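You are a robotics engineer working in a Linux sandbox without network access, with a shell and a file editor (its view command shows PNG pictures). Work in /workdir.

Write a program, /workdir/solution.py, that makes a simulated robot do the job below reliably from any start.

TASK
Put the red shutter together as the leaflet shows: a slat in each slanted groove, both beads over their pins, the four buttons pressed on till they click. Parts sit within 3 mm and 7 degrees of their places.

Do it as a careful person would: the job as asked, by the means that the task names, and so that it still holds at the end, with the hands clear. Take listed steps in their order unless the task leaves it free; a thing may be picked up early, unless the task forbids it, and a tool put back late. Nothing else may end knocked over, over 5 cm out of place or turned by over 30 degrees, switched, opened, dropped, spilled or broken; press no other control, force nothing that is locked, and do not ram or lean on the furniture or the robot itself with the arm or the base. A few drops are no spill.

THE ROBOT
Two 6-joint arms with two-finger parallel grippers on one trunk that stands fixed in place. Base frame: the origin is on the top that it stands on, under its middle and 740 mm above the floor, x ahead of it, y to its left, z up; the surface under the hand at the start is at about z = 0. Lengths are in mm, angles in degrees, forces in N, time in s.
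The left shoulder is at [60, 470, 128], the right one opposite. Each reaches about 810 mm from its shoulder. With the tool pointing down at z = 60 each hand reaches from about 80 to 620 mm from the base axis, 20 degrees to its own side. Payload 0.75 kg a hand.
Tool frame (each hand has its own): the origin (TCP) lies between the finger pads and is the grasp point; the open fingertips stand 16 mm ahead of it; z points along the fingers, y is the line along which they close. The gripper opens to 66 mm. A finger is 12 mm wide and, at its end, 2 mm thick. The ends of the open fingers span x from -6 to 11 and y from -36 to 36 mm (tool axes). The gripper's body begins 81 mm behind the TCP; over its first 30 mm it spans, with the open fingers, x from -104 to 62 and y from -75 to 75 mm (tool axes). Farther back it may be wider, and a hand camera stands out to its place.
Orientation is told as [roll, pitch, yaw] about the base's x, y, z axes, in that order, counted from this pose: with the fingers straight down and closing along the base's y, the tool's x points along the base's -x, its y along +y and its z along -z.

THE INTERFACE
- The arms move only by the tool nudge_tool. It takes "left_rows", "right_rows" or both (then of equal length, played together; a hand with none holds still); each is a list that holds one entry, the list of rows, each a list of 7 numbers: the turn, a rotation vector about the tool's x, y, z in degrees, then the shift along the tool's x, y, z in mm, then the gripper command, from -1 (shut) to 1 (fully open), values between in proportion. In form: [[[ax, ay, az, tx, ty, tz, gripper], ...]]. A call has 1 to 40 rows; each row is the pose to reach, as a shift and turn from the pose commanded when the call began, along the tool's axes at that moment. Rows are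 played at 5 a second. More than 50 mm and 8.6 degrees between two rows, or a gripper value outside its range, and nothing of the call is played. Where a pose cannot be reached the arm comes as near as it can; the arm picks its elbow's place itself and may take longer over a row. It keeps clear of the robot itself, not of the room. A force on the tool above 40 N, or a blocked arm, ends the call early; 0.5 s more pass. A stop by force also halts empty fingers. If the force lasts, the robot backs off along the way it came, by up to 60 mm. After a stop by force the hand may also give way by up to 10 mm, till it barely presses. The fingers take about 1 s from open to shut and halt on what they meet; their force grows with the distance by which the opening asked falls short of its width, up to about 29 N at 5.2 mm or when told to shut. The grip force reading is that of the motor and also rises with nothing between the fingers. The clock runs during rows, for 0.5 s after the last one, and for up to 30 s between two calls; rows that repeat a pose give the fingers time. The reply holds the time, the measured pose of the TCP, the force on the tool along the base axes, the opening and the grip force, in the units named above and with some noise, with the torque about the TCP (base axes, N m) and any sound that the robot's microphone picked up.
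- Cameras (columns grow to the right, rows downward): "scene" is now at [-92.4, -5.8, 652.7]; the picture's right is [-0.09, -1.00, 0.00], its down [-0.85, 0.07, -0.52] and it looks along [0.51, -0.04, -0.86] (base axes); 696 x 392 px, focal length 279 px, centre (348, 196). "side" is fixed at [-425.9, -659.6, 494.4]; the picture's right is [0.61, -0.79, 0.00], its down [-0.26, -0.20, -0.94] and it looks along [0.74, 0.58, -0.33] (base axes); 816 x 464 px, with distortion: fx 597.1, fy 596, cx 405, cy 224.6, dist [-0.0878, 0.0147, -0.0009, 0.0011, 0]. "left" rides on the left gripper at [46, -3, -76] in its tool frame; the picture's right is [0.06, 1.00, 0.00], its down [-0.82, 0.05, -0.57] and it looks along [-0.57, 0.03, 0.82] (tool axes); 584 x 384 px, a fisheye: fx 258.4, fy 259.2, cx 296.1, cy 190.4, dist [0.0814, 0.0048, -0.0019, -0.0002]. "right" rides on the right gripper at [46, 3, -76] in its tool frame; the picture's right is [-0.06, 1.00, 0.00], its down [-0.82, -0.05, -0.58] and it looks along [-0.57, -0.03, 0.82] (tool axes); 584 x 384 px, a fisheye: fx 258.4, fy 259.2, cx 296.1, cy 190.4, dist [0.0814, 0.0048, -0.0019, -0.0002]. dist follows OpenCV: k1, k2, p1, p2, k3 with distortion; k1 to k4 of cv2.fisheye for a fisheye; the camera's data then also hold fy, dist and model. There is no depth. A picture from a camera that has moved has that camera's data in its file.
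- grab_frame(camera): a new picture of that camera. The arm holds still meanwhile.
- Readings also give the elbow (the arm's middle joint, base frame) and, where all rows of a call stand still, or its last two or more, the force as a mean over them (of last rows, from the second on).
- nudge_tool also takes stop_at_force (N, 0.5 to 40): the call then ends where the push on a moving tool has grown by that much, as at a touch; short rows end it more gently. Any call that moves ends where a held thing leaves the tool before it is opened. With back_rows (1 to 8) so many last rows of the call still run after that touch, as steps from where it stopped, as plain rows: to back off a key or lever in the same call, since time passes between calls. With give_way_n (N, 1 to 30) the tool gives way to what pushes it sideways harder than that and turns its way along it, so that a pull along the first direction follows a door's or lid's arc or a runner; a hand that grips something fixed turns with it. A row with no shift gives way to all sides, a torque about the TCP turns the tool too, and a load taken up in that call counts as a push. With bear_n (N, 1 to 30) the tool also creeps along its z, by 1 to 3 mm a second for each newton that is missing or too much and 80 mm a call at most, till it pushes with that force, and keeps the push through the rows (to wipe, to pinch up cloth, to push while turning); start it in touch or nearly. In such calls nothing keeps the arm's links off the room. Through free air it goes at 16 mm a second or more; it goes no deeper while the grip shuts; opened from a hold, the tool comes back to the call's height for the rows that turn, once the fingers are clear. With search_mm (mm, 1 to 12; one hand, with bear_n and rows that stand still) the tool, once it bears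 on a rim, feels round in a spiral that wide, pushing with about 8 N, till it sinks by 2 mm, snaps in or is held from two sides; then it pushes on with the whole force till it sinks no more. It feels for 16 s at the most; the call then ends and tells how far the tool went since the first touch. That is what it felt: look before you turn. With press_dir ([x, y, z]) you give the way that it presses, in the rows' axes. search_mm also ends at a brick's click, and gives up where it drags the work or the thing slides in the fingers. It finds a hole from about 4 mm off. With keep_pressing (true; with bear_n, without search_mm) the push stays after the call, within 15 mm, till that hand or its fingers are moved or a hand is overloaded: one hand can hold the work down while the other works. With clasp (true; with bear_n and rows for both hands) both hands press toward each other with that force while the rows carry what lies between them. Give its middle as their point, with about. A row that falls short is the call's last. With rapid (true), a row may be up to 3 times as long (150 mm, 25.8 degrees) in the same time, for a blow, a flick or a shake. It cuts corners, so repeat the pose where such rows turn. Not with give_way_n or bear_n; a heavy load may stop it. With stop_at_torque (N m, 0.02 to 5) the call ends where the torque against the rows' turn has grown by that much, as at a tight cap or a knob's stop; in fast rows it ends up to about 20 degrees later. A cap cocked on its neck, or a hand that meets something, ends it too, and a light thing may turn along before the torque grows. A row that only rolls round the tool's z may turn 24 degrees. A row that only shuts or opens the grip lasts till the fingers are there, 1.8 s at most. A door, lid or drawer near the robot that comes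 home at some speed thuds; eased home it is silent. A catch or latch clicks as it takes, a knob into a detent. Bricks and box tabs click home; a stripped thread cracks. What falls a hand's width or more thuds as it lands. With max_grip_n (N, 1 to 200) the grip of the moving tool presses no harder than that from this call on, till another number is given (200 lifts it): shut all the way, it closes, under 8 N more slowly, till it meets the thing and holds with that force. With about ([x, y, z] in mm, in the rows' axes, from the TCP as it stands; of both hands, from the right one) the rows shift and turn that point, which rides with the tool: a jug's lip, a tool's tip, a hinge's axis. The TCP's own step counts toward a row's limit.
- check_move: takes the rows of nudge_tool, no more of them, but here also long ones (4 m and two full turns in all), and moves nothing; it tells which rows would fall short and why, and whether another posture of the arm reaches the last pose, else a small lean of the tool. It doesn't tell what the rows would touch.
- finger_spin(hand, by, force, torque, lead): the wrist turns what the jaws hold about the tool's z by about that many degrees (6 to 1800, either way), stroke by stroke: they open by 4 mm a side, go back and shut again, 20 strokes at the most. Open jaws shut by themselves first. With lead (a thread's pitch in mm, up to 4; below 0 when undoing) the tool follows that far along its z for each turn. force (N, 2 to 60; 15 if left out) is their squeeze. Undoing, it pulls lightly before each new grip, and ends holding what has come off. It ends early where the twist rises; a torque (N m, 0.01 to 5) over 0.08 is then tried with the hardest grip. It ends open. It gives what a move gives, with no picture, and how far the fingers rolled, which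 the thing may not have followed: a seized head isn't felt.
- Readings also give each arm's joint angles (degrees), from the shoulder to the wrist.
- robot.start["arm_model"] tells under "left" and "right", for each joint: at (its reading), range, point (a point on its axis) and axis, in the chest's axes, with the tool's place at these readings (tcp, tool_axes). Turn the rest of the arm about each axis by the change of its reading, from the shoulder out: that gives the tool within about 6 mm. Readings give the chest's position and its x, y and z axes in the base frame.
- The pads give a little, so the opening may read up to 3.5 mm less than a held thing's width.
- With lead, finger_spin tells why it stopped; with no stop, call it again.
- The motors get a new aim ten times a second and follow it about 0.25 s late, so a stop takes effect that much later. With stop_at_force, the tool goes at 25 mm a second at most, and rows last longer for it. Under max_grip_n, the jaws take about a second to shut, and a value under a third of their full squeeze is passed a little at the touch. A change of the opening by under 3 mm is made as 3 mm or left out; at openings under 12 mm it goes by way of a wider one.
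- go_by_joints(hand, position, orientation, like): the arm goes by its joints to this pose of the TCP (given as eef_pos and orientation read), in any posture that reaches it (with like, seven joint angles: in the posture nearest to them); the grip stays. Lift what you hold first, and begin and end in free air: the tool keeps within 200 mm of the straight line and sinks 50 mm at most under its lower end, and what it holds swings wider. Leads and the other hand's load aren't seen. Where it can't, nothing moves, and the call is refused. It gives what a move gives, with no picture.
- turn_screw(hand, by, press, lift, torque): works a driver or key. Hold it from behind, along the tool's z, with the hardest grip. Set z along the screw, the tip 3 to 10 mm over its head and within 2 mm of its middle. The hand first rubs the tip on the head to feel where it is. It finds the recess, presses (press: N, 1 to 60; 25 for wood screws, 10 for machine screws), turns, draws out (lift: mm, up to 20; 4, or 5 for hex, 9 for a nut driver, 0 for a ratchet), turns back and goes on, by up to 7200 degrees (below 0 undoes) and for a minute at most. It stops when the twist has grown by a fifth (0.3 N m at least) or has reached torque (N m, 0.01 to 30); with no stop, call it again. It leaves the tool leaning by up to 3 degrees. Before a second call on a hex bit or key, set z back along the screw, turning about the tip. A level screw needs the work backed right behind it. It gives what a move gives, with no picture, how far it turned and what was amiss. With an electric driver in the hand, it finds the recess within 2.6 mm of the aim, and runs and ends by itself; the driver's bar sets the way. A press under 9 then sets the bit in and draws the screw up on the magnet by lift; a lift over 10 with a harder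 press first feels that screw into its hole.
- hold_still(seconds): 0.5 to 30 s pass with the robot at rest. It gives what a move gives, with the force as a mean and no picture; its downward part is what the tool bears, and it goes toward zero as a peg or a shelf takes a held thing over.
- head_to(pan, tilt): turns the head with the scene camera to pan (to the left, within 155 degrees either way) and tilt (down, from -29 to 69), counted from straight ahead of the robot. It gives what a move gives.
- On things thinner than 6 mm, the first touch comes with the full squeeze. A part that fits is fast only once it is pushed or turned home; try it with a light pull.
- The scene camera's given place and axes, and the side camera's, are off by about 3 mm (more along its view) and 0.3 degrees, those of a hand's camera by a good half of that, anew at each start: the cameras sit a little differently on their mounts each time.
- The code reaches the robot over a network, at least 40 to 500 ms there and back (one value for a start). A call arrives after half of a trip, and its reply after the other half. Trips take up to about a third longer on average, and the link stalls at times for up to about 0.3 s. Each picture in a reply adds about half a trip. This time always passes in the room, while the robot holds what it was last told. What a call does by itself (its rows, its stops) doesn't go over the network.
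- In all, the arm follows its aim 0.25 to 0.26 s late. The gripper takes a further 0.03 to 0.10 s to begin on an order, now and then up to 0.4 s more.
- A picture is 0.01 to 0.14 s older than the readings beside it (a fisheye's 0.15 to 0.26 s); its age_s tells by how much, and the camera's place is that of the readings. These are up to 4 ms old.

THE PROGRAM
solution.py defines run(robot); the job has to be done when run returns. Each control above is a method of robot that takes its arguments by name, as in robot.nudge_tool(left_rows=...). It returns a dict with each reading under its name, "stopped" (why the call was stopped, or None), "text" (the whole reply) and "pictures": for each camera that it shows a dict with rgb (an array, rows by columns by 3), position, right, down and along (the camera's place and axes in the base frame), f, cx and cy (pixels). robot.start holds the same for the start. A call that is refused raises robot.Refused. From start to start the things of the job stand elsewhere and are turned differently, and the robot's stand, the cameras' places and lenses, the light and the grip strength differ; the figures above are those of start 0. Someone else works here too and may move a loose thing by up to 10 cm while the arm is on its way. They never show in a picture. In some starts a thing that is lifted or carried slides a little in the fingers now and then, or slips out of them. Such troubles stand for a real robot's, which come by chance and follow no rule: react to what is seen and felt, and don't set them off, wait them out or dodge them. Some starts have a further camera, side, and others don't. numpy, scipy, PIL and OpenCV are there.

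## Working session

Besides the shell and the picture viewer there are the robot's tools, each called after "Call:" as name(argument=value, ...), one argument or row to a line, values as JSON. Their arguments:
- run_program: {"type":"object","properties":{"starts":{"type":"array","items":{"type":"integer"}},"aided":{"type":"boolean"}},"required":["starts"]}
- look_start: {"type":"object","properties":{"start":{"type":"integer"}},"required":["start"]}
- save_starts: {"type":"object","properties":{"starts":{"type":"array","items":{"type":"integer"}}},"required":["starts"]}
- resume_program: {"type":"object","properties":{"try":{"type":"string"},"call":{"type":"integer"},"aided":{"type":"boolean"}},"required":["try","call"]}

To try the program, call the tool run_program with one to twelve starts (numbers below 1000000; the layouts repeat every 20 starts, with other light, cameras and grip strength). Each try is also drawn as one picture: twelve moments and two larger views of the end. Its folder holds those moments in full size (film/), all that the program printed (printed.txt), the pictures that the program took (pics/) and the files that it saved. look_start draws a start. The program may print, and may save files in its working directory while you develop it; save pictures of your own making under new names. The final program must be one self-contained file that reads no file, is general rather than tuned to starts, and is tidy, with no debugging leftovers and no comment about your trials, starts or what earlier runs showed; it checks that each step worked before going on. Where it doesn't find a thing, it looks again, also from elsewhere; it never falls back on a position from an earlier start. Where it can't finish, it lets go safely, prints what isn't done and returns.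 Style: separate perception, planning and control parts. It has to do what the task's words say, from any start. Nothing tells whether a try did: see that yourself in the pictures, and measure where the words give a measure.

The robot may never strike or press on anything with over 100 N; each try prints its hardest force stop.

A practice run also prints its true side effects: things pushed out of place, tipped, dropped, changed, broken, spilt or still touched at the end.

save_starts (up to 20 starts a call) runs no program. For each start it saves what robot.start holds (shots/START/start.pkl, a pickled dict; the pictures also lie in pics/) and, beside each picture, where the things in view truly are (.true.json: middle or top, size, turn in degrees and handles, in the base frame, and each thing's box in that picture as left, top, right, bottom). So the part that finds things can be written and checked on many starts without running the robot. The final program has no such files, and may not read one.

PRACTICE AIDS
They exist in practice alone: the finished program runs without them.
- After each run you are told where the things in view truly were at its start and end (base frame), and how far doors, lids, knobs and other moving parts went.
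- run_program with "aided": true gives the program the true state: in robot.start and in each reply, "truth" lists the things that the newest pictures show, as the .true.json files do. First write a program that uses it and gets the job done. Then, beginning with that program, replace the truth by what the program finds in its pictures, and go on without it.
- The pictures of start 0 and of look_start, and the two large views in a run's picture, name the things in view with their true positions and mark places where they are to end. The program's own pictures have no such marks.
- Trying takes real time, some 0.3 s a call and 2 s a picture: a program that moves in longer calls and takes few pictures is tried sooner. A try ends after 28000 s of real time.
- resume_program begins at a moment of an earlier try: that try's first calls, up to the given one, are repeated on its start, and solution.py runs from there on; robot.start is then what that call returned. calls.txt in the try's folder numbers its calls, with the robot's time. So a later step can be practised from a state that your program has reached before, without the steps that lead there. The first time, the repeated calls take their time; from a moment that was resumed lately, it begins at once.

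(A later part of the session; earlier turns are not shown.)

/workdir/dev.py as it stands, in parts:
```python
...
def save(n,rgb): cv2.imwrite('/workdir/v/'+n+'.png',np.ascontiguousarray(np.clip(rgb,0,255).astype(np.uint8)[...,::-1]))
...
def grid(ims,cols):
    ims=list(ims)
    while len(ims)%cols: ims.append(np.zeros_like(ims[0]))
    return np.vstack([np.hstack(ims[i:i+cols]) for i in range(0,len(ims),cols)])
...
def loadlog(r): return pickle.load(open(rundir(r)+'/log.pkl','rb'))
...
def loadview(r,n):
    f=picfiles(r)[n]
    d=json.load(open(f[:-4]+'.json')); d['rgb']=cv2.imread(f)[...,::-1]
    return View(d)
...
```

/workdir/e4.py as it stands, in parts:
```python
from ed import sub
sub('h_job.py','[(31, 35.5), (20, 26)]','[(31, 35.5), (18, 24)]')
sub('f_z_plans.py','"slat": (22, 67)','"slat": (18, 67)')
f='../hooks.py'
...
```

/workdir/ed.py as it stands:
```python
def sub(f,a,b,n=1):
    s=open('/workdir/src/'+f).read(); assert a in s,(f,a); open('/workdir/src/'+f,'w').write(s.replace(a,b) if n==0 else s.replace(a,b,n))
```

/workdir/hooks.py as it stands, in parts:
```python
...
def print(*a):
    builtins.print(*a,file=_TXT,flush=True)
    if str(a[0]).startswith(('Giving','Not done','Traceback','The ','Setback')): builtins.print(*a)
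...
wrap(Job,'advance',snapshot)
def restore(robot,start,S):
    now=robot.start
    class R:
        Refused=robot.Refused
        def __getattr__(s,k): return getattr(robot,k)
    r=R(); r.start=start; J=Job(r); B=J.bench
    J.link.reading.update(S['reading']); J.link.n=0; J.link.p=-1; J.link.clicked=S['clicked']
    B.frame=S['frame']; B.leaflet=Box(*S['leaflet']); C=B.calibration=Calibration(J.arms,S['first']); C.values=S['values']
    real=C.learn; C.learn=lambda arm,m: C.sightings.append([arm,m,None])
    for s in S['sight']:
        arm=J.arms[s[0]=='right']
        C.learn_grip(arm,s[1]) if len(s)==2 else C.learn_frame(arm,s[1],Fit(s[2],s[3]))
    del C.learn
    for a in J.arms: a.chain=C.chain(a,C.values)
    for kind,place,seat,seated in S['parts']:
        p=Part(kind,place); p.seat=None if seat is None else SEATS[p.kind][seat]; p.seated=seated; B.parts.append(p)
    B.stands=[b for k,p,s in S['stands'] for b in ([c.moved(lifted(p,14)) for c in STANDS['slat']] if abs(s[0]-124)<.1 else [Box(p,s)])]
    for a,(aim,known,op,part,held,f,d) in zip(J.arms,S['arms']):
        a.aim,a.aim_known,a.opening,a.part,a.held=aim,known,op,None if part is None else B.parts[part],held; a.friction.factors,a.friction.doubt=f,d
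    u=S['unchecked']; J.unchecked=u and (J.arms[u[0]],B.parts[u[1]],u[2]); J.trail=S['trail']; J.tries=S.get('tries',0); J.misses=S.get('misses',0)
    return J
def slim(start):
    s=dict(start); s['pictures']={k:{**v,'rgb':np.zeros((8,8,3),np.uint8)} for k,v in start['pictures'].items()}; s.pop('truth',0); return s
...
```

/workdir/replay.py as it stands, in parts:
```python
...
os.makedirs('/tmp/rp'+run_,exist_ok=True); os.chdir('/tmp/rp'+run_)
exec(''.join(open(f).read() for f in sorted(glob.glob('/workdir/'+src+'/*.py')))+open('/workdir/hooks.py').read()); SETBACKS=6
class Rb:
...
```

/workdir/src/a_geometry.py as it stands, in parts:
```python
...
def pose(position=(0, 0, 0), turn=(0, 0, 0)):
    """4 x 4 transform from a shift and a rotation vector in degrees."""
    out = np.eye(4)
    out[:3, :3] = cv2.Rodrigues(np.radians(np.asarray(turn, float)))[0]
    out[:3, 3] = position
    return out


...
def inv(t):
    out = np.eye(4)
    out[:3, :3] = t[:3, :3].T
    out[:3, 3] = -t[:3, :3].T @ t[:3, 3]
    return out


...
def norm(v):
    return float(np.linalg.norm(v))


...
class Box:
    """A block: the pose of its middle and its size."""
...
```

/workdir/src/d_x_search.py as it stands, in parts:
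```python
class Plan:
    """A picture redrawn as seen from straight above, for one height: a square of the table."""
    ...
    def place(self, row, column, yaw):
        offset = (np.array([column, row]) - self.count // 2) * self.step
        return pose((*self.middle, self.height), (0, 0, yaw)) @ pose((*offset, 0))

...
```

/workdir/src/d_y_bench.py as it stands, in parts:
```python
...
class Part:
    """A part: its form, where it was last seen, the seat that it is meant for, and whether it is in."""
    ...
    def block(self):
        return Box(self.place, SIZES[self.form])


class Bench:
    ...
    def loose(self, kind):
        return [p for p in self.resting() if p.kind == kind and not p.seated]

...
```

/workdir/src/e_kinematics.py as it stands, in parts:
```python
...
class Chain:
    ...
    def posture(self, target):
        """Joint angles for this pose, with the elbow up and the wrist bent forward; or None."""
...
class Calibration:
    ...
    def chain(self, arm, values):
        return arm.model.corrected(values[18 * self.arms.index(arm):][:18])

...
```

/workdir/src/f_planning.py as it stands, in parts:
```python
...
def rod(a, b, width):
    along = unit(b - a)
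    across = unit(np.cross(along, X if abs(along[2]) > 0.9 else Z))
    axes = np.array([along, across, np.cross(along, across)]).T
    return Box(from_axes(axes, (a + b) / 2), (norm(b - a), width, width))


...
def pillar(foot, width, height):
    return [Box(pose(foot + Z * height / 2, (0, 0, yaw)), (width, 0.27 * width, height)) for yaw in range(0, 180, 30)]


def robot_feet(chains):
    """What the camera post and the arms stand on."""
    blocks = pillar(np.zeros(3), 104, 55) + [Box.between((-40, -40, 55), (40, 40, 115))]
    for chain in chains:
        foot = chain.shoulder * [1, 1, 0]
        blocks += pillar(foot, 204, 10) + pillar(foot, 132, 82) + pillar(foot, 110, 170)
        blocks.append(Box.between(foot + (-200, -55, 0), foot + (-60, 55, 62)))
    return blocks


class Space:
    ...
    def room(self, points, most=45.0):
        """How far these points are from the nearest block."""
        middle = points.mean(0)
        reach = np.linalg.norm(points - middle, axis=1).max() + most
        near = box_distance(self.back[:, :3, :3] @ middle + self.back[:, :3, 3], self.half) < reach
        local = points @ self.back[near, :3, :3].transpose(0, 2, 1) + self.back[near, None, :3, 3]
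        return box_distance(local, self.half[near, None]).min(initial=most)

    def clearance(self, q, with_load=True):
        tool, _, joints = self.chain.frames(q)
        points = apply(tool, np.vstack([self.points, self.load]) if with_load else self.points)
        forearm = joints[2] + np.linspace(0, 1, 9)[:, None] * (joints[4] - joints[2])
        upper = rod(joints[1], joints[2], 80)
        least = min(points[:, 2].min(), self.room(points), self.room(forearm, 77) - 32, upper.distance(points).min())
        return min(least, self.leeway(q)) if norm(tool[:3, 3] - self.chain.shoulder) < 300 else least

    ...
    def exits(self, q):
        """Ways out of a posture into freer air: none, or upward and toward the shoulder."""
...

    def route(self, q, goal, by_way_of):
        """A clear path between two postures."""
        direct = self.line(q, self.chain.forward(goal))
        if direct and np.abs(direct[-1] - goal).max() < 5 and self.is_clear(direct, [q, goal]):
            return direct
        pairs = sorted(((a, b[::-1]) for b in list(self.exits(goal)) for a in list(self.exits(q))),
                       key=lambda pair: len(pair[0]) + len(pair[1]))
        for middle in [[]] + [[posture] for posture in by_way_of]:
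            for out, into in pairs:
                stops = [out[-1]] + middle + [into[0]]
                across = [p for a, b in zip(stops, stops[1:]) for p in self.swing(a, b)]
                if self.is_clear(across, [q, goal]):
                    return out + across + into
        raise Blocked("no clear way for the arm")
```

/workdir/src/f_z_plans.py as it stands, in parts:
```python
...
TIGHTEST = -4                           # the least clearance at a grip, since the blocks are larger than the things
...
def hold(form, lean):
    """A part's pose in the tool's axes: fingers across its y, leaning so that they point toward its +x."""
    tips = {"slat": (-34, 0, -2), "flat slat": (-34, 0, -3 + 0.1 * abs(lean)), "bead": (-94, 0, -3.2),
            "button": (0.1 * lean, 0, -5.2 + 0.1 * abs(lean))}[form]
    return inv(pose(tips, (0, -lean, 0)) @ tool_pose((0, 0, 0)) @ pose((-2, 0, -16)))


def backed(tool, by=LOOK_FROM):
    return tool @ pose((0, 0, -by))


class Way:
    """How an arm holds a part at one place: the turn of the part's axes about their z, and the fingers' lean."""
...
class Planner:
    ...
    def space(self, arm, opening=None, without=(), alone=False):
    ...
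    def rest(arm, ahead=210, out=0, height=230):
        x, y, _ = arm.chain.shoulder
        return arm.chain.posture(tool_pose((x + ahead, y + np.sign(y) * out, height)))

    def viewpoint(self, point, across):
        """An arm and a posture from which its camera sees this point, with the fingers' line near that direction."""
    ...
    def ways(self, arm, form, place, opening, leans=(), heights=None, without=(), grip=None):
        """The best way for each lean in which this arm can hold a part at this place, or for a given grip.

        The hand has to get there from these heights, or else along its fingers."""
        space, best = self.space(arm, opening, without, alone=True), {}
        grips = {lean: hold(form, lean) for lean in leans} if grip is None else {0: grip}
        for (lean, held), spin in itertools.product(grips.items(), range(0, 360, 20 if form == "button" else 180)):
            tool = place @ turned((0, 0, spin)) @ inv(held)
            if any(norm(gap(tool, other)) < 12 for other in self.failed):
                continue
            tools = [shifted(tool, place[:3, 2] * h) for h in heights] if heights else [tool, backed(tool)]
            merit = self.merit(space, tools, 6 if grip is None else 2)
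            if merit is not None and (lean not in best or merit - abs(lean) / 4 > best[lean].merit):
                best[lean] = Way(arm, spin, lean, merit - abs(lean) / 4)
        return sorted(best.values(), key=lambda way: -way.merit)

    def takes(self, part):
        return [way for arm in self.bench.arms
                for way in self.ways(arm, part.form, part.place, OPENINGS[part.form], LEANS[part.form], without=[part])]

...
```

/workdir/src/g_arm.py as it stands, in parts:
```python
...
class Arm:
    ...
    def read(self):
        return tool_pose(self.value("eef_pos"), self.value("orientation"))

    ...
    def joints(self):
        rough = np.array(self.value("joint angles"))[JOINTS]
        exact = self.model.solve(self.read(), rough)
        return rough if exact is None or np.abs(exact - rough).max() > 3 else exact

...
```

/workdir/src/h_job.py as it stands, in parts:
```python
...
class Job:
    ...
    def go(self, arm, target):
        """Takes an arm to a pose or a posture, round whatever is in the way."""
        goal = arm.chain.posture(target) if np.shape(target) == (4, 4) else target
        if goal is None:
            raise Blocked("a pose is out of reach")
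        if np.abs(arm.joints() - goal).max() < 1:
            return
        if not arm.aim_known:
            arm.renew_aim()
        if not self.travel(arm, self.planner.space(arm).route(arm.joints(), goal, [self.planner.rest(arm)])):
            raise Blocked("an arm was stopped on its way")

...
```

View /workdir/runs/048_start105/film.png

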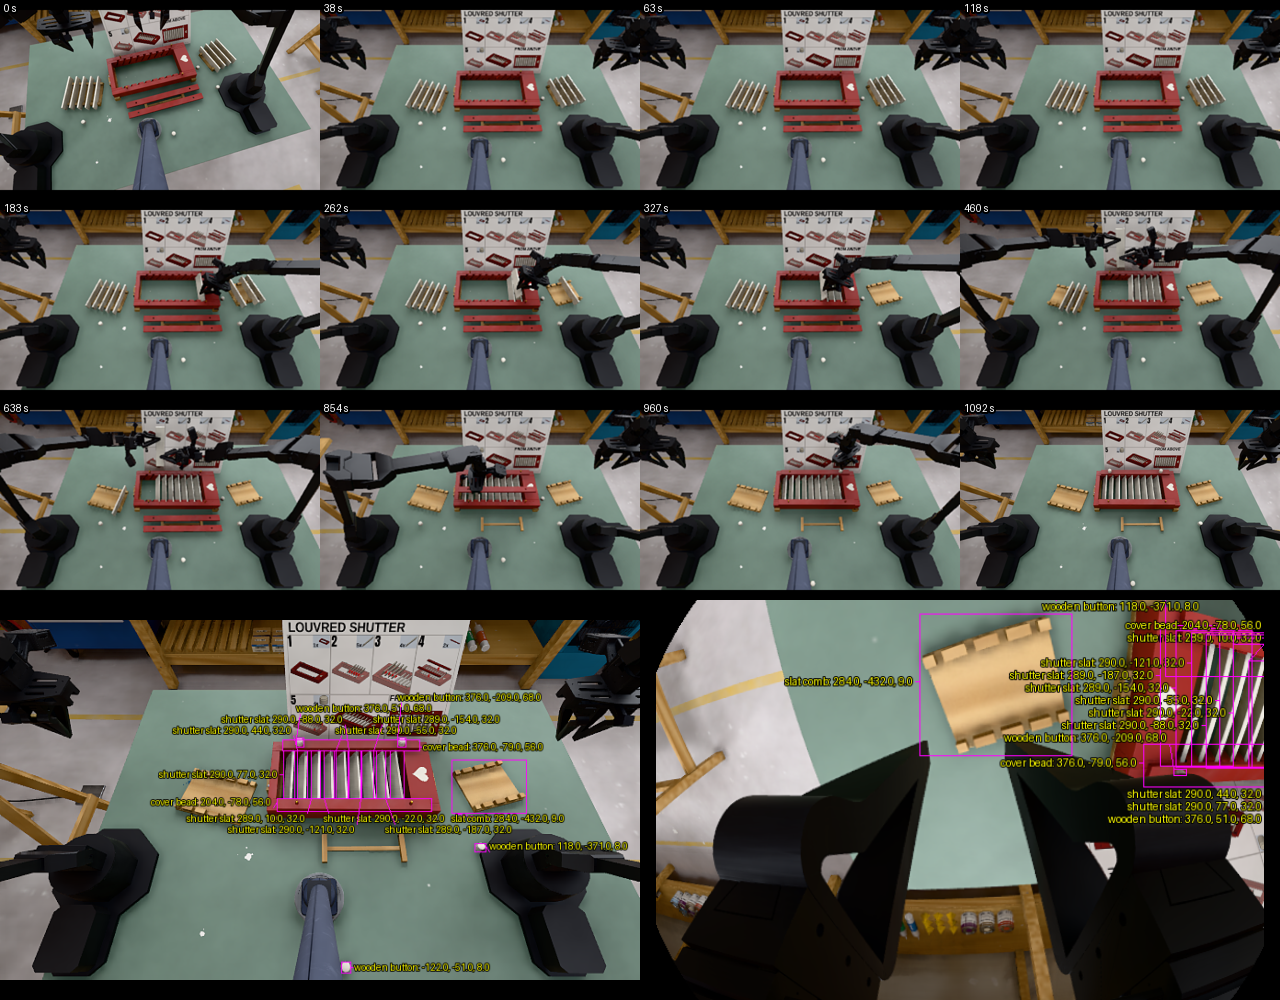

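```bash
cd /workdir && sed -n 117,145p runs/048_start105/log.txt | cut -c1-200; cat dev.py | head -60; cat mkres.py; cat exp20.py
```

```text
c375 p89 TAKE button [-36. -98.   8.] -> [  86. -130.   68.] right 0 t=871
Setback: a button is not where it was.
c380 p91 look button [-36. -98.   0.] lacking 0
c380 p91 TAKE button [ 250. -315.    8.] -> [  86. -130.   68.] right 0 t=898
   stand d -1.1 calls 2 F [-0.6, -1.1, 13.7]
   p93 held d [ 0.5 -0.  -0.  -0.1 -0.5 -0.1] 26/0.78 
   above [-0.2 -0.1 13.9 -0.1  0.  -0. ] right
   coax [0.2 0.6 1.8] -> [0.3 0.6 1.8] [2.8, 2.5, 0.2]
   p94 stage [0.3 0.6 1.8 0.2 0.  0.1] F [2.8, 2.5, 0.2] d [-0. -0. -0.  0.  0. -0.] 29/0.90 
   last [0.3 0.6 1.8 0.2 0.  0.1] F [2.8, 2.5, 0.2]
   push 7.0 [379.9, -209.9, 91.5] [5.2, 3.3, 15.1]
   push 12.0 [380.0, -210.3, 91.3] [3.3, 2.2, 16.9]
  [410] nudge_tool  heard: snap
   push 17.0 [379.5, -210.1, 90.7] [4.5, 4.2, 25.7]
c411 p94 TAKE button [-120.  -52.    8.] -> [ 86. 130.  68.] left 0 t=966
Setback: no clear way for the arm.
c412 p94 TAKE button [117. 275.   8.] -> [ 86. 130.  68.] left 0 t=973
   stand d 0.8 calls 2 F [0.6, 1.4, 13.0]
   p96 held d [ 0.   0.3 -0.  -0.   0.   0. ] 36/0.92 
   above [-1.3  0.1 12.7  0.1  0.3 -0.2] left
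   coax [-0.5 -0.3  2.4] -> [-0.2 -0.3  2.3] [-1.2, 0.9, -2.1]
   p97 stage [-0.2 -0.2  2.3 -0.1  0.3  0.1] F [-1.2, 0.9, -2.1] d [-0.  0.  0. -0. -0.  0.] 36/0.97 
   last [-0.2 -0.2  2.3 -0.1  0.3  0.1] F [-1.2, 0.9, -2.1]
  [441] nudge_tool  heard: snap
   push 7.0 [377.4, 47.6, 92.4] [5.4, -8.2, 16.3]
c442 p97 TAKE button [ 120. -369.    8.] -> [ -86. -130.   68.] right -28 t=1035
Setback: a button was not gripped.
c454 p99 look button [ 120. -368.    0.] lacking 0
c454 p99 TAKE button [-120.  -52.    8.] -> [ -86. -130.   68.] right 0 t=1070
import glob,pickle,sys
exec(''.join(open(f).read() for f in sorted(glob.glob('/workdir/src/*.py'))))
np.set_printoptions(precision=2,suppress=True,linewidth=220)
def save(n,rgb): cv2.imwrite('/workdir/v/'+n+'.png',np.ascontiguousarray(np.clip(rgb,0,255).astype(np.uint8)[...,::-1]))
def overlay(view,items,s=2,blockers=()):
    im=cv2.resize(view.rgb,None,fx=s,fy=s,interpolation=cv2.INTER_CUBIC).clip(0,255).astype(np.uint8)
    for shape,seen in items:
        idx,px,n,cr=shape.visible(view,seen,blockers)
        if not len(idx): continue
        off,found,hid,fad=find_edges(view,px,n,cr,shape.paint,2)
        for p,o,f,h in zip(px,off,found,hid):
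            col=(0,255,0) if f and abs(o)<.8 else ((0,128,255) if h else (255,255,0))
            cv2.circle(im,tuple(np.round((p+.5)*s-.5).astype(int)),1,col,-1)
    return im
def grid(ims,cols):
    ims=list(ims)
    while len(ims)%cols: ims.append(np.zeros_like(ims[0]))
    return np.vstack([np.hstack(ims[i:i+cols]) for i in range(0,len(ims),cols)])
class FakeRobot:
    class Refused(Exception): pass
    def __init__(s,k):
        import truth; s.start=truth.start(k)
import json,os
def rundir(r): return sorted(glob.glob('/workdir/runs/%03d_*'%r))[0] if isinstance(r,int) else '/workdir/runs/'+r
def loadlog(r): return pickle.load(open(rundir(r)+'/log.pkl','rb'))
def picfiles(r): return [f for f in sorted(glob.glob(rundir(r)+'/pics/*.png'),key=lambda f:int(os.path.basename(f).split('_')[0])) if not os.path.basename(f).startswith('000')]
def loadview(r,n):
    f=picfiles(r)[n]
    d=json.load(open(f[:-4]+'.json')); d['rgb']=cv2.imread(f)[...,::-1]
    return View(d)
def showfits(r,ns,s=1.5,cols=3,name='a',crop=None):
    L=loadlog(r); ims=[]
    for n in ns:
        v=loadview(r,n); im=cv2.resize(v.rgb,None,fx=s,fy=s,interpolation=cv2.INTER_CUBIC).clip(0,255).astype(np.uint8)
        for l in L:
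            if l[0]=='fit' and l[1]==n and l[3] in globals():
                shape=globals()[l[3]]; idx,px,nr,cr=shape.visible(v,l[9],[Box(a,b) for a,b in l[8]])
                if not len(idx): continue
                off,found,hid,fad=find_edges(v,px,nr,cr,shape.paint,2)
                for p,o,f,h in zip(px,off,found,hid):
                    col=(0,255,0) if f and abs(o)<.8 else ((0,128,255) if h else (255,255,0))
                    cv2.circle(im,tuple(np.round((p+.5)*s-.5).astype(int)),1,col,-1)
        if crop: im=im[int(crop[1]*s):int(crop[3]*s),int(crop[0]*s):int(crop[2]*s)].copy()
        cv2.putText(im,str(n),(5,18),0,.6,(0,255,255),2); ims.append(im)
    h=max(i.shape[0] for i in ims); w=max(i.shape[1] for i in ims)
    save(name,grid([np.pad(i,((0,h-i.shape[0]),(0,w-i.shape[1]),(0,0))) for i in ims],cols))
def bestfits(r,shape):
    best={}
    for l in loadlog(r):
        if l[0]=='fit' and l[3]==shape and l[2]!='scene' and (l[1] not in best or l[11]*min(l[10],30)>best[l[1]][11]*min(best[l[1]][10],30)): best[l[1]]=l
    return best
def zoom(v,shape,seen,blockers=(),half=None,size=300,text='',dots=True):
    c=v.pixels(seen[:3,3]); half=half or max(20,int(258*20/norm(seen[:3,3]))); s=size/(2*half)
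    M=np.array([[s,0,size/2-s*c[0]],[0,s,size/2-s*c[1]]]); im=cv2.warpAffine(v.rgb,M,(size,size),flags=cv2.INTER_CUBIC).clip(0,255).astype(np.uint8)
    idx,px,nr,cr=shape.visible(v,seen,blockers)
    if len(idx) and dots:
        off,found,hid,fad=find_edges(v,px,nr,cr,shape.paint,2)
        for p,o,f,h in zip(px,off,found,hid):
            cv2.circle(im,tuple(np.round(M@np.r_[p,1]).astype(int)),2,(0,255,0) if f and abs(o)<.8 else ((0,128,255) if h else (255,255,0)),-1)
    cv2.putText(im,text,(5,18),0,.55,(0,255,255),2); return im
# mkres.py run [call] : lists the snapshots, or writes res.py for the one at that call
import sys,pickle,base64,zlib
start,S=pickle.load(open('/workdir/runs/'+sys.argv[1]+'/snaps.pkl','rb'))
if len(sys.argv)<3:
    print(' '.join('%d:%d%s%s'%(s['n'],sum(p[3] for p in s['parts']),'h'*any(a[3] is not None for a in s['arms']),'u'*bool(s['unchecked'])) for s in S))
else:
    s=[s for s in S if s['n']==int(sys.argv[2])][-1]
    open('/workdir/res.py','w').write("\nimport base64,zlib\nSTART,SNAP=pickle.loads(zlib.decompress(base64.b64decode(%r)))\ndef go(robot): (step if 'step' in globals() else carry_on)(restore(robot,START,SNAP))\n"%base64.b64encode(zlib.compress(pickle.dumps((start,s)))))

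def step(J):
    global STEPS
    STEPS=7; carry_on(J)
```

```bash
cd /workdir && cat src/e_kinematics.py | sed -n 1,90p
```

```text
# ============================== planning ==============================

JOINTS = [0, 1, 3, 4, 5, 6]                 # the readings hold a seventh joint that never moves


class Chain:
    """Forward and inverse kinematics of one arm, in the base frame."""

    def __init__(self, model, chest, mount):
        self.home = np.array(model["at"])[JOINTS]
        self.limits = np.array(model["range"])[JOINTS]
        self.axes = unit(np.array(model["axis"])[JOINTS]) @ chest[:3, :3].T
        self.points = apply(chest, np.array(model["point"])[JOINTS])
        self.tool = chest @ from_axes(np.array(model["tool_axes"]).T, model["tcp"])
        self.shoulder, elbow, wrist = self.points[[1, 2, 4]]
        self.upper, self.fore = norm(elbow - self.shoulder), norm(wrist - elbow)
        self.hand = norm(self.tool[:3, 3] - wrist)
        self.home_fold = self.fold(wrist)
        self.offsets, self.stand, self.mount, self.as_read = np.zeros(6), np.eye(4), mount, self

    def corrected(self, errors):
        """This arm with errors in its joints' zeros, its camera's seat and its stand."""
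        out = copy.copy(self)
        out.offsets, out.mount = errors[:6], self.mount @ pose(errors[6:9], errors[9:12])
        out.stand = pose(self.shoulder + errors[12:15], errors[15:18]) @ pose(-self.shoulder)
        return out

    def frames(self, q):
        """The tool's pose, and each joint's axis and a point on it."""
        t, axes, points = self.stand, np.empty((6, 3)), np.empty((6, 3))
        for j, angle in enumerate(q + self.offsets - self.home):
            axes[j], points[j] = t[:3, :3] @ self.axes[j], apply(t, self.points[j])
            step = turned(self.axes[j] * angle)
            step[:3, 3] = self.points[j] - step[:3, :3] @ self.points[j]
            t = t @ step
        return t @ self.tool, axes, points

    def forward(self, q):
        return self.frames(q)[0]

    def jacobian(self, q):
        tool, axes, points = self.frames(q)
        return tool, np.vstack([np.radians(np.cross(axes, tool[:3, 3] - points)).T, axes.T])

    def fold(self, wrist):
        """Bearing, lean of the upper arm and bend of the elbow that bring the wrist to this point."""
        way = wrist - self.shoulder
        span = np.clip(norm(way), 30, self.upper + self.fore - 0.1)
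        rise = np.arccos((self.upper ** 2 + span ** 2 - self.fore ** 2) / (2 * self.upper * span))
        lean = np.arccos(way[2] / norm(way)) - rise
        bend = np.arccos((span ** 2 - self.upper ** 2 - self.fore ** 2) / (2 * self.upper * self.fore))
        return np.degrees([np.arctan2(way[1], way[0]) * np.sign(self.axes[0, 2]), lean, bend])

    def posture(self, target):
        """Joint angles for this pose, with the elbow up and the wrist bent forward; or None."""
        wrist = apply(inv(self.stand) @ target, -Z * self.hand)
        if norm(wrist - self.shoulder) > self.upper + self.fore - 1:
            return None
        q = np.r_[self.home[:3] + self.fold(wrist) - self.home_fold, 0, 0, 0]
        straight, axes, _ = self.frames(q - self.offsets)
        signs = np.sign([axes[3] @ straight[:3, 2], axes[4] @ straight[:3, 1], axes[5] @ straight[:3, 2]])
        turn = Rotation.from_matrix(straight[:3, :3].T @ target[:3, :3] @ turned((0, 1e-3, 0))[:3, :3])
        q[3:] = turn.as_euler("ZYZ", degrees=True) * signs
        if q[4] < 0:
            q[3:] = q[3] + 180, -q[4], q[5] + 180
        return self.solve(target, (q - self.offsets + 180) % 360 - 180)

    def solve(self, target, q):
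        """Joint angles near q that give this pose, or None."""
        q, scale = np.array(q, float), np.array([1, 1, 1, 4, 4, 4.0])
        for _ in range(25):
            tool, jacobian = self.jacobian(q)
            error = gap(tool, target) * scale
            if norm(error) < 0.01:
                return q
            jacobian = jacobian * scale[:, None]
            step = np.linalg.solve(jacobian.T @ jacobian + 0.02 * np.eye(6), jacobian.T @ error)
            q += step * min(1, 15 / np.abs(step).max())
        return None

    def ease(self, q):
        """Degrees to the nearest joint limit, stretched elbow or straight wrist."""
        return min((q - self.limits[:, 0]).min(), (self.limits[:, 1] - q).min(),
                   q[2] - self.home[2] + self.home_fold[2] - 12, q[4] - 12)

    def loads(self, q):
        """Roughly the torque of the arm's weight about each joint, in N m."""
        tool, axes, points = self.frames(q)
```

```bash
cd /workdir && cat > off.py <<'EOF'
# offline restore of a snapshot: J=job('048_start105',411)
from dev import *
import builtins
_h=open('/workdir/hooks.py').read()
exec(_h[_h.index('def restore'):_h.index('def slim')])
class _R:
    class Refused(Exception): pass
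    start=None
def job(run,n):
    start,S=pickle.load(open('/workdir/runs/'+run+'/snaps.pkl','rb'))
    return restore(_R(),start,[s for s in S if s['n']==n][-1])
EOF
cat > t70.py <<'EOF'
from off import *
import time
J=job('048_start105',411); B=J.bench; P=J.planner
print([(p.form,p.place[:3,3].round()) for p in B.loose('button')], B.post.place[:3,3], B.post.half)
part=[p for p in B.loose('button') if p.place[0,3]<0][0]
for w in P.takes(part):
    arm=w.arm; arm.opening=30; sp=P.space(arm,30,alone=True)
    tool=backed(part.place@w.spin@inv(hold('button',w.lean))); goal=arm.chain.posture(tool); rest=P.rest(arm)
    t=time.time()
    try: r=len(sp.route(rest,goal,[rest]))
    except Blocked: r=None
    print(arm.side,w.lean,round(w.merit,1),'clear',round(sp.clearance(goal),1),goal.round(),'exits',len(list(sp.exits(goal))),'route',r,'%.1fs'%(time.time()-t))
print(rest.round())
EOF
python3 t70.py
```

```text
[('button', array([117., 275.,   8.])), ('button', array([ 120., -369.,    8.])), ('button', array([-120.,  -52.,    8.]))] [-53.05  -7.5  366.1 ] [281.25  25.    25.  ]
left 0 28.1 clear 2.8 [109.  46.  49.   0.  85.  -9.] exits 1 route None 1.6s
left 14 23.5 clear 5.9 [113.  33.  74.  -8.  62.  37.] exits 1 route None 1.7s
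left -14 22.1 clear 36.9 [116.  46.  50. -14.  85. -81.] exits 6 route None 5.1s
left 28 19.6 clear 13.4 [117.  25.  91. -24.  43.  53.] exits 2 route None 2.0s
left -28 18.5 clear 36.4 [122.  38.  68. -29.  71. -88.] exits 8 route None 7.9s
left -40 16.3 clear 35.1 [127.  40.  72. -43.  71. -76.] exits 8 route None 11.6s
right 0 28.1 clear 7.2 [114.  25.  87.  -2.  69.   9.] exits 1 route None 1.6s
right -14 24.5 clear 6.4 [112.  37.  67.   1.  91.   7.] exits 1 route None 1.6s
right 14 24.3 clear 17.8 [116.  15. 104.  -7.  49.  14.] exits 4 route 75 2.1s
right -28 20.0 clear 35.5 [123.  46.  57. -18. 102. -41.] exits 8 route None 6.4s
right 28 19.2 clear 35.5 [124.  11. 114. -33.  39.  61.] exits 10 route 43 0.2s
right -40 17.1 clear 35.2 [130.  47.  61. -32. 101. -53.] exits 8 route 61 0.2s
[  0. -28. 116.  -1.  93.  -4.]
```

```bash
cd /workdir && cat > t71.py <<'EOF'
from dev import *
def show(run,a,b,side):
    for l in loadlog(run):
        if l[0]=='call' and a<=l[1]<=b:
            r=l[4]
            if l[2]=='grab_frame': print(l[1],'pic'); continue
            print(l[1],l[2],len(l[3].get(side+'_rows',[[]])[0]),r[side+'_eef_pos'],r[side+'_orientation'],r[side+'_wrist_force'],r[side+'_width'],r.get('stopped'))
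show(sys.argv[1],int(sys.argv[2]),int(sys.argv[3]),sys.argv[4])
EOF
python3 t71.py 048_start105 443 452 right; grep -n -B4 -A3 "not gripped" runs/048_start104/log.txt | cut -c1-160; grep -h "TAKE button" runs/04[58]_start*/log.txt | awk '{print $(NF-1)}' | sort | uniq -c; grep -h -A1 "TAKE button.* -28 " runs/0[34]*_start*/log.txt | cut -c1-100 | head -40
```

```text
443 nudge_tool 0 [267.3, -471.3, 233.3] [-1.3, 0.4, 4.4] [0.5, -0.8, 0.1] 0.0 None
444 nudge_tool 15 [137.1, -345.5, 63.9] [1.2, 29.1, 65.5] [-2.3, -4.7, -0.6] 30.0 None
445 pic
446 nudge_tool 7 [131.7, -356.2, 43.0] [1.2, 29.2, 65.5] [0.9, 1.1, 3.2] 30.0 None
447 nudge_tool 10 [124.8, -366.7, 25.7] [1.1, 29.1, 65.6] [1.3, 1.5, 4.5] 30.0 None
448 nudge_tool 5 [124.6, -366.6, 25.2] [0.9, 29.1, 65.4] [-0.4, -1.2, 9.3] 30.0 None
449 nudge_tool 5 [124.3, -367.2, 26.0] [1.2, 29.3, 65.7] [-0.4, -0.3, -4.3] 30.0 None
450 nudge_tool 2 [128.5, -362.9, 29.0] [0.8, 27.9, 65.6] [3.1, 3.6, 10.5] 0.0 None
451 nudge_tool 2 [126.7, -363.7, 28.8] [1.2, 28.1, 65.6] [0.7, 1.2, 3.1] 30.0 None
452 nudge_tool 9 [138.0, -342.0, 73.1] [1.3, 28.3, 65.7] [-0.2, -0.5, -5.6] 30.0 None
152-Setback: a button is not where it was.
153-c421 p98 look button [191. 152.   0.] lacking 1
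154-c425 p100 look button [ 248. -350.    8.] lacking 0
155-c425 p100 TAKE button [ 245. -348.    8.] -> [-86. 130.  68.] right 14 t=946
156:Setback: a button was not gripped.
157-c438 p102 look button [ 244. -347.    0.] lacking 0
158-c438 p102 TAKE button [ 163. -295.    8.] -> [-86. 130.  68.] right 14 t=971
159-   stand d 0.3 calls 2 F [1.0, 2.7, 12.4]
      9 -14
      6 -28
     90 0
     10 14
      1 28
c434 p100 TAKE button [ 190. -449.    8.] -> [ -86. -130.   68.] right -28 t=1051
   stand d -0.3 calls 3 F [2.9, 1.7, 17.9]
--
c403 p96 TAKE button [ 120. -369.    8.] -> [ -86. -130.   68.] right -28 t=1028
  [407] nudge_tool stopped in row 9 (right hand): the force on the tool passed its limit at 40 N (th
--
c437 p102 TAKE button [ 122. -371.    8.] -> [-86. 130.  68.] right -28 t=1126
   stand d -0.2 calls 3 F [3.0, 2.6, 14.6]
--
c388 p97 TAKE button [142. 373.   8.] -> [ 86. 130.  68.] left -28 t=926
   stand d 0.6 calls 3 F [1.9, -4.2, 10.9]
--
c411 p98 TAKE button [359. 304.   8.] -> [ -86. -130.   68.] left -28 t=972
Setback: a button is not where it was.
--
c402 p91 TAKE button [ 113. -365.    8.] -> [ -86. -130.   68.] right -28 t=950
   stand d -0.2 calls 3 F [-2.7, -3.2, 13.5]
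--
c394 p89 TAKE button [ 191. -467.    8.] -> [ -86. -130.   68.] right -28 t=836
   stand d 0.2 calls 3 F [-5.8, -7.7, 11.1]
--
c380 p90 TAKE button [ 190. -449.    8.] -> [ -86. -130.   68.] right -28 t=902
   stand d 0.1 calls 3 F [4.7, 2.9, 14.9]
--
c398 p93 TAKE button [ 112. -365.    8.] -> [ -86. -130.   68.] right -28 t=1044
   stand d -0.1 calls 2 F [1.6, 0.9, 15.2]
--
c401 p95 TAKE button [ 190. -449.    8.] -> [ -86. -130.   68.] right -28 t=916
   stand d 0.2 calls 2 F [0.7, 1.9, 12.3]
--
c412 p94 TAKE button [ 120. -368.    8.] -> [ -86. -130.   68.] right -28 t=1066
   stand d 4.6 calls 2 F [-0.2, 0.5, 13.0]
--
c377 p93 TAKE button [142. 372.   8.] -> [ 86. 130.  68.] left -28 t=923
   stand d 0.3 calls 2 F [0.1, -4.2, 10.5]
--
c403 p98 TAKE button [ 190. -449.    8.] -> [ -86. -130.   68.] right -28 t=904
   stand d -0.0 calls 2 F [-0.2, -1.0, 13.8]
--
c442 p97 TAKE button [ 120. -369.    8.] -> [ -86. -130.   68.] right -28 t=1035
```

```bash
cd /workdir && python3 t71.py 048_start104 426 437 right; echo; sed -n 156,175p runs/048_start104/log.txt | cut -c1-150; cat > t72.py <<'EOF'
from dev import *
ims=[]
for run,ns in (('048_start105',[98,99]),('048_start104',[101,102])):
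    for n in ns: ims.append(loadview(run,n).rgb.clip(0,255).astype(np.uint8))
save('a',grid(ims,2))
EOF
python3 t72.py
```

```text
426 nudge_tool 8 [234.2, -340.8, 69.3] [1.2, -15.0, -0.7] [0.8, 1.0, 3.7] 29.9 None
427 pic
428 nudge_tool 7 [239.3, -341.0, 46.3] [1.2, -15.0, -0.4] [-0.4, -0.5, 2.4] 29.9 None
429 nudge_tool 9 [245.3, -341.1, 27.9] [1.0, -14.8, -0.6] [0.7, 1.2, 3.5] 29.9 None
430 nudge_tool 5 [246.0, -340.9, 25.8] [1.1, -14.9, -0.6] [0.4, -0.1, 3.0] 29.9 None
431 nudge_tool 5 [246.2, -342.2, 23.8] [1.3, -14.7, -0.6] [1.8, 1.5, 2.8] 29.9 None
432 nudge_tool 5 [246.3, -341.8, 23.3] [1.5, -14.7, -1.0] [1.1, -0.4, 3.3] 29.9 None
433 nudge_tool 5 [246.2, -341.1, 22.3] [1.5, -14.7, -1.0] [0.9, -0.4, 3.5] 29.9 None
434 nudge_tool 2 [246.1, -341.0, 21.8] [1.4, -15.0, -0.7] [-0.4, 0.4, 2.5] 0.0 None
435 nudge_tool 2 [245.9, -341.3, 21.5] [1.3, -14.9, -0.7] [-0.1, 0.1, 2.1] 29.9 None
436 nudge_tool 9 [234.6, -342.1, 70.3] [1.4, -15.0, -0.9] [0.4, -1.3, -6.1] 29.9 None
437 nudge_tool 8 [218.4, -343.4, 189.1] [0.6, -1.2, -1.1] [-3.0, -3.2, -3.4] 66.0 None

Setback: a button was not gripped.
c438 p102 look button [ 244. -347.    0.] lacking 0
c438 p102 TAKE button [ 163. -295.    8.] -> [-86. 130.  68.] right 14 t=971
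   stand d 0.3 calls 2 F [1.0, 2.7, 12.4]
   p104 held d [-0.  -0.3  0.  -0.  -0.   0. ] 32/0.82 
   above [-0.4 -0.2 13.6 -0.1  0.   0. ] right
   coax [ 0.1 -0.2  1.1] -> [ 0.1 -0.2  1.3] [1.8, 4.4, -0.7]
   p105 stage [ 0.2 -0.2  1.3 -0.1 -0.1  0. ] F [1.8, 4.4, -0.7] d [-0.  0.  0.  0. -0. -0.] 36/0.97 
   last [ 0.2 -0.2  1.3 -0.1 -0.1  0. ] F [1.8, 4.4, -0.7]
   push 7.0 [302.2, 57.3, 95.6] [2.6, 6.3, 16.7]
  [466] nudge_tool  heard: snap
   push 12.0 [301.9, 56.8, 94.6] [-2.1, -2.9, 18.4]
END real 1411 cpu 185
```

View /workdir/v/a.png

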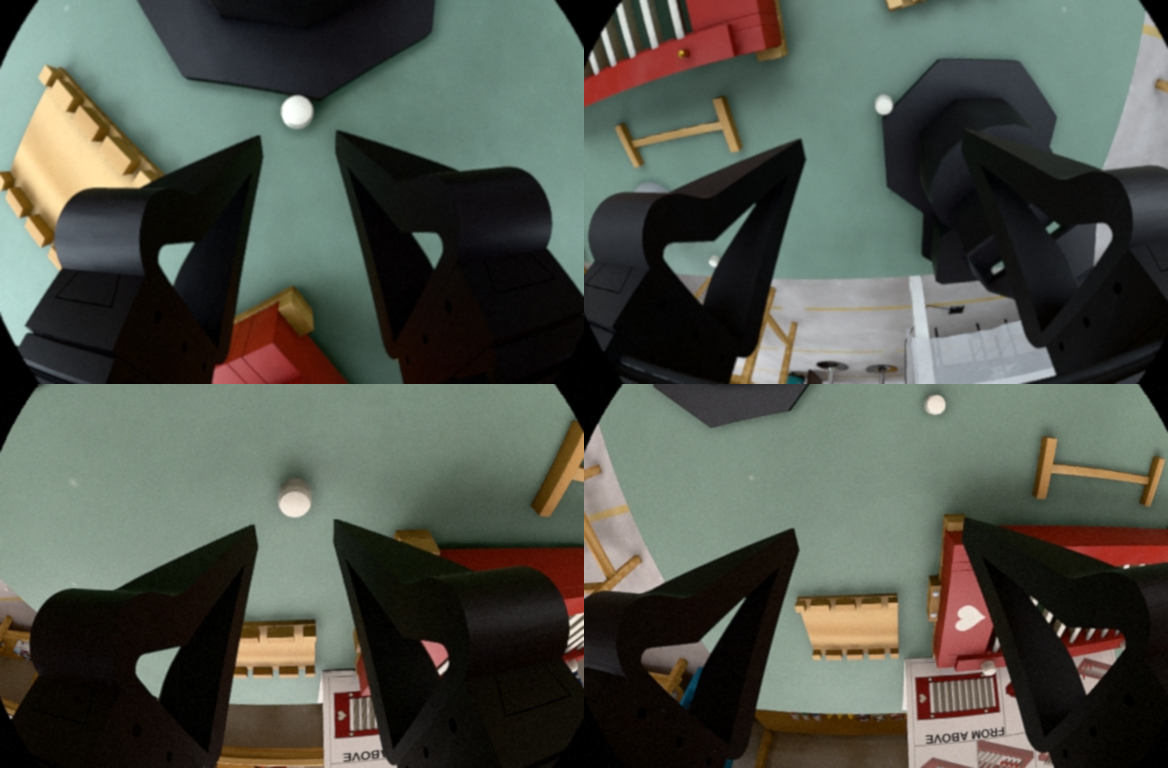

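```bash
cd /workdir && cat > t73.py <<'EOF'
from dev import *
run='048_start105'; L=loadlog(run); ims=[]
for n in (98,99):
    v=loadview(run,n); f=[l for l in L if l[0]=='fit' and l[1]==n][0]; v.place=f[12]
    for h in (10,):
        P=Plan(v,(60,-470),320,h,0.5); im=P.rgb.clip(0,255).astype(np.float32); im=(255*(im/255)**.6).astype(np.uint8).copy()
        for r,col in ((100,(255,0,0)),(108.2,(255,255,0))): cv2.circle(im,(320,320),int(r*2),col,1)
        ims.append(im)
save('a',grid(ims,2))
EOF
python3 t73.py
```

```text
(no output)
```

View /workdir/v/a.png

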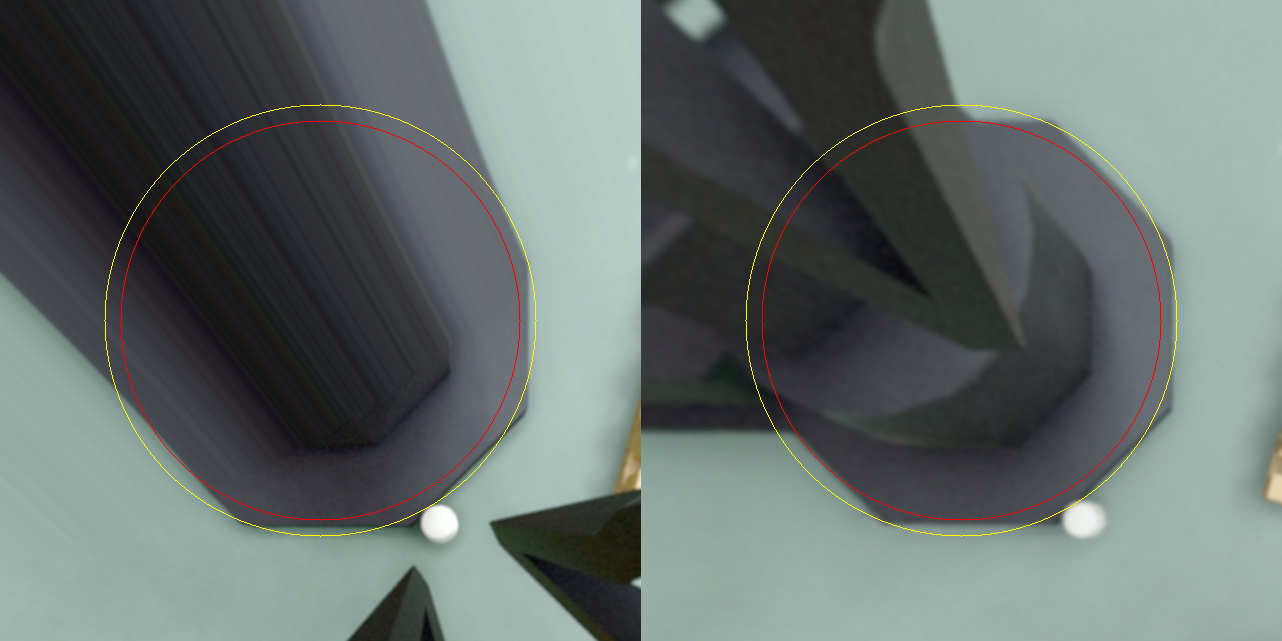

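```bash
cd /workdir && python3 - <<'EOF'
from ed import sub
sub('f_planning.py','''    return [Box(pose(foot + Z * height / 2, (0, 0, yaw)), (width, 0.27 * width, height)) for yaw in range(0, 180, 30)]''',
'''    """An eight-sided block."""
    return [Box(pose(foot + Z * height / 2, (0, 0, yaw)), (width, 0.414 * width, height)) for yaw in range(0, 180, 45)]''')
sub('f_planning.py','pillar(foot, 204, 10)','pillar(foot, 202, 10)')
sub('f_planning.py','''    def route(self, q, goal, by_way_of):
        """A clear path between two postures."""''','''    def route(self, q, goal, rest):
        """A clear path between two postures: straight, by the joints, by way of the resting one, or drawn in."""''')
sub('f_planning.py','''        for middle in [[]] + [[posture] for posture in by_way_of]:''','''        for middle in ([], [rest], [np.r_[end[0], rest[1:]] for end in (q, goal)]):''')
sub('h_job.py','route(arm.joints(), goal, [self.planner.rest(arm)])','route(arm.joints(), goal, self.planner.rest(arm))')
EOF
sed -i 's/route(rest,goal,\[rest\])/route(rest,goal,rest)/' t70.py; python3 t70.py; grep -n "rod(Z \* 90" src/*.py
```

```text
[('button', array([117., 275.,   8.])), ('button', array([ 120., -369.,    8.])), ('button', array([-120.,  -52.,    8.]))] [-53.05  -7.5  366.1 ] [281.25  25.    25.  ]
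left 0 28.1 clear 2.8 [109.  46.  49.   0.  85.  -9.] exits 1 route None 1.8s
left 14 23.5 clear 5.9 [113.  33.  74.  -8.  62.  37.] exits 1 route None 1.8s
left -14 22.1 clear 36.9 [116.  46.  50. -14.  85. -81.] exits 6 route None 9.9s
left 28 19.6 clear 13.4 [117.  25.  91. -24.  43.  53.] exits 2 route None 5.7s
left -28 18.5 clear 36.4 [122.  38.  68. -29.  71. -88.] exits 8 route 112 8.7s
left -40 16.3 clear 35.1 [127.  40.  72. -43.  71. -76.] exits 8 route 110 7.5s
right 0 28.1 clear 7.2 [114.  25.  87.  -2.  69.   9.] exits 1 route None 1.7s
right -14 24.5 clear 6.4 [112.  37.  67.   1.  91.   7.] exits 1 route None 1.6s
right 14 24.3 clear 17.8 [116.  15. 104.  -7.  49.  14.] exits 4 route 75 1.6s
right -28 20.0 clear 35.5 [123.  46.  57. -18. 102. -41.] exits 8 route 105 6.6s
right 28 19.2 clear 35.5 [124.  11. 114. -33.  39.  61.] exits 10 route 43 0.2s
right -40 17.1 clear 35.2 [130.  47.  61. -32. 101. -53.] exits 8 route 61 0.2s
[  0. -28. 116.  -1.  93.  -4.]
src/d_y_bench.py:82:        self.feet, self.post = robot_feet([arm.chain for arm in arms]), rod(Z * 90, view.place[:3, 3], 50)
```

```bash
cd /workdir && python3 - <<'EOF'
from ed import sub
sub('d_y_bench.py','rod(Z * 90, view.place[:3, 3], 50)','rod(Z * 90, view.place[:3, 3], 74)')
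sub('f_z_plans.py','''            if merit is not None and (lean not in best or merit - abs(lean) / 4 > best[lean].merit):
                best[lean] = Way(arm, spin, lean, merit - abs(lean) / 4)
''','''            if merit is not None:
                alike = sum(norm(backed(tool)[:3, 3] - backed(other)[:3, 3]) < 12 for other in self.failed)
                merit -= abs(lean) / 4 + 6 * alike
                if lean not in best or merit > best[lean].merit:
                    best[lean] = Way(arm, spin, lean, merit)
''')
EOF
cat > t74.py <<'EOF'
# grid: can a button here be looked at, and taken? (attempts until a route is found)
from off import *
import time,multiprocessing as mp
J=job(sys.argv[1],int(sys.argv[2])); B=J.bench; P=J.planner
for p in B.loose('button'): B.parts.remove(p)
def routed(arm,goal):
    sp=P.space(arm,arm.opening,alone=True); rest=P.rest(arm)
    try: return len(sp.route(rest,goal,rest))
    except Blocked: return None
def test(xy):
    pt=np.array([*xy,8.]); 
    if P.space(J.arms[0],30,alone=True).room(pt[None])<9: return ' .. '
    try:
        arm,q=P.viewpoint(pt,Y); arm.opening=66; v='v' if routed(arm,q) else 'R'
    except Blocked: v='X'
    part=Part('button',pose(pt)); B.parts.append(part); P.failed=[]; P.tightest=TIGHTEST; out='-'
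    for k in range(7):
        ways=P.takes(part)
        if not ways:
            if P.tightest<=-10: out='x'; break
            P.tightest-=3; continue
        w=max(ways,key=lambda w:w.merit); w.arm.opening=30
        tool=part.place@w.spin@inv(hold('button',w.lean)); P.failed.append(tool)
        if routed(w.arm,w.arm.chain.posture(backed(tool))): out=str(k); break
    B.parts.remove(part); P.failed=[]
    return ' '+v+out+' '
xs=eval(sys.argv[3]); ys=eval(sys.argv[4])
with mp.Pool(2) as pool:
    print('     ',''.join('%4d'%(y/10) for y in ys))
    for x in xs: print('%5d'%x,''.join(pool.map(test,[(x,y) for y in ys],1)),flush=True)
EOF
time timeout 570 python3 t74.py 048_start105 411 "range(-150,91,40)" "range(-240,241,40)"
```

```text
       -24 -20 -16 -12  -8  -4   0   4   8  12  16  20  24
 -150  v0  v0  v0  v0  v0  v3  v5  v3  v0  v0  v0  v0  v0 
 -110  v0  v0  v0  v0  v1  R2  R2  R2  v1  v0  v0  v0  v0 
  -70  v0  v0  v0  v0  v1  v1  v1  v0  v2  v0  v0  v0  v0 
  -30  v0  v0  v0  v0  v0  ..  ..  ..  v0  v0  v0  v0  v0 
   10  v0  v0  v0  v0  v0  ..  ..  ..  v0  v0  v0  v0  v0 
   50  v0  v0  v0  v0  v0  v1  ..  v0  v0  v0  v0  v0  v0 
   90  v0  ..  ..  ..  ..  ..  ..  v0  v0  v0  v0  v0  v0 
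real	3m30.449s
user	6m43.882s
sys	0m0.270s
```

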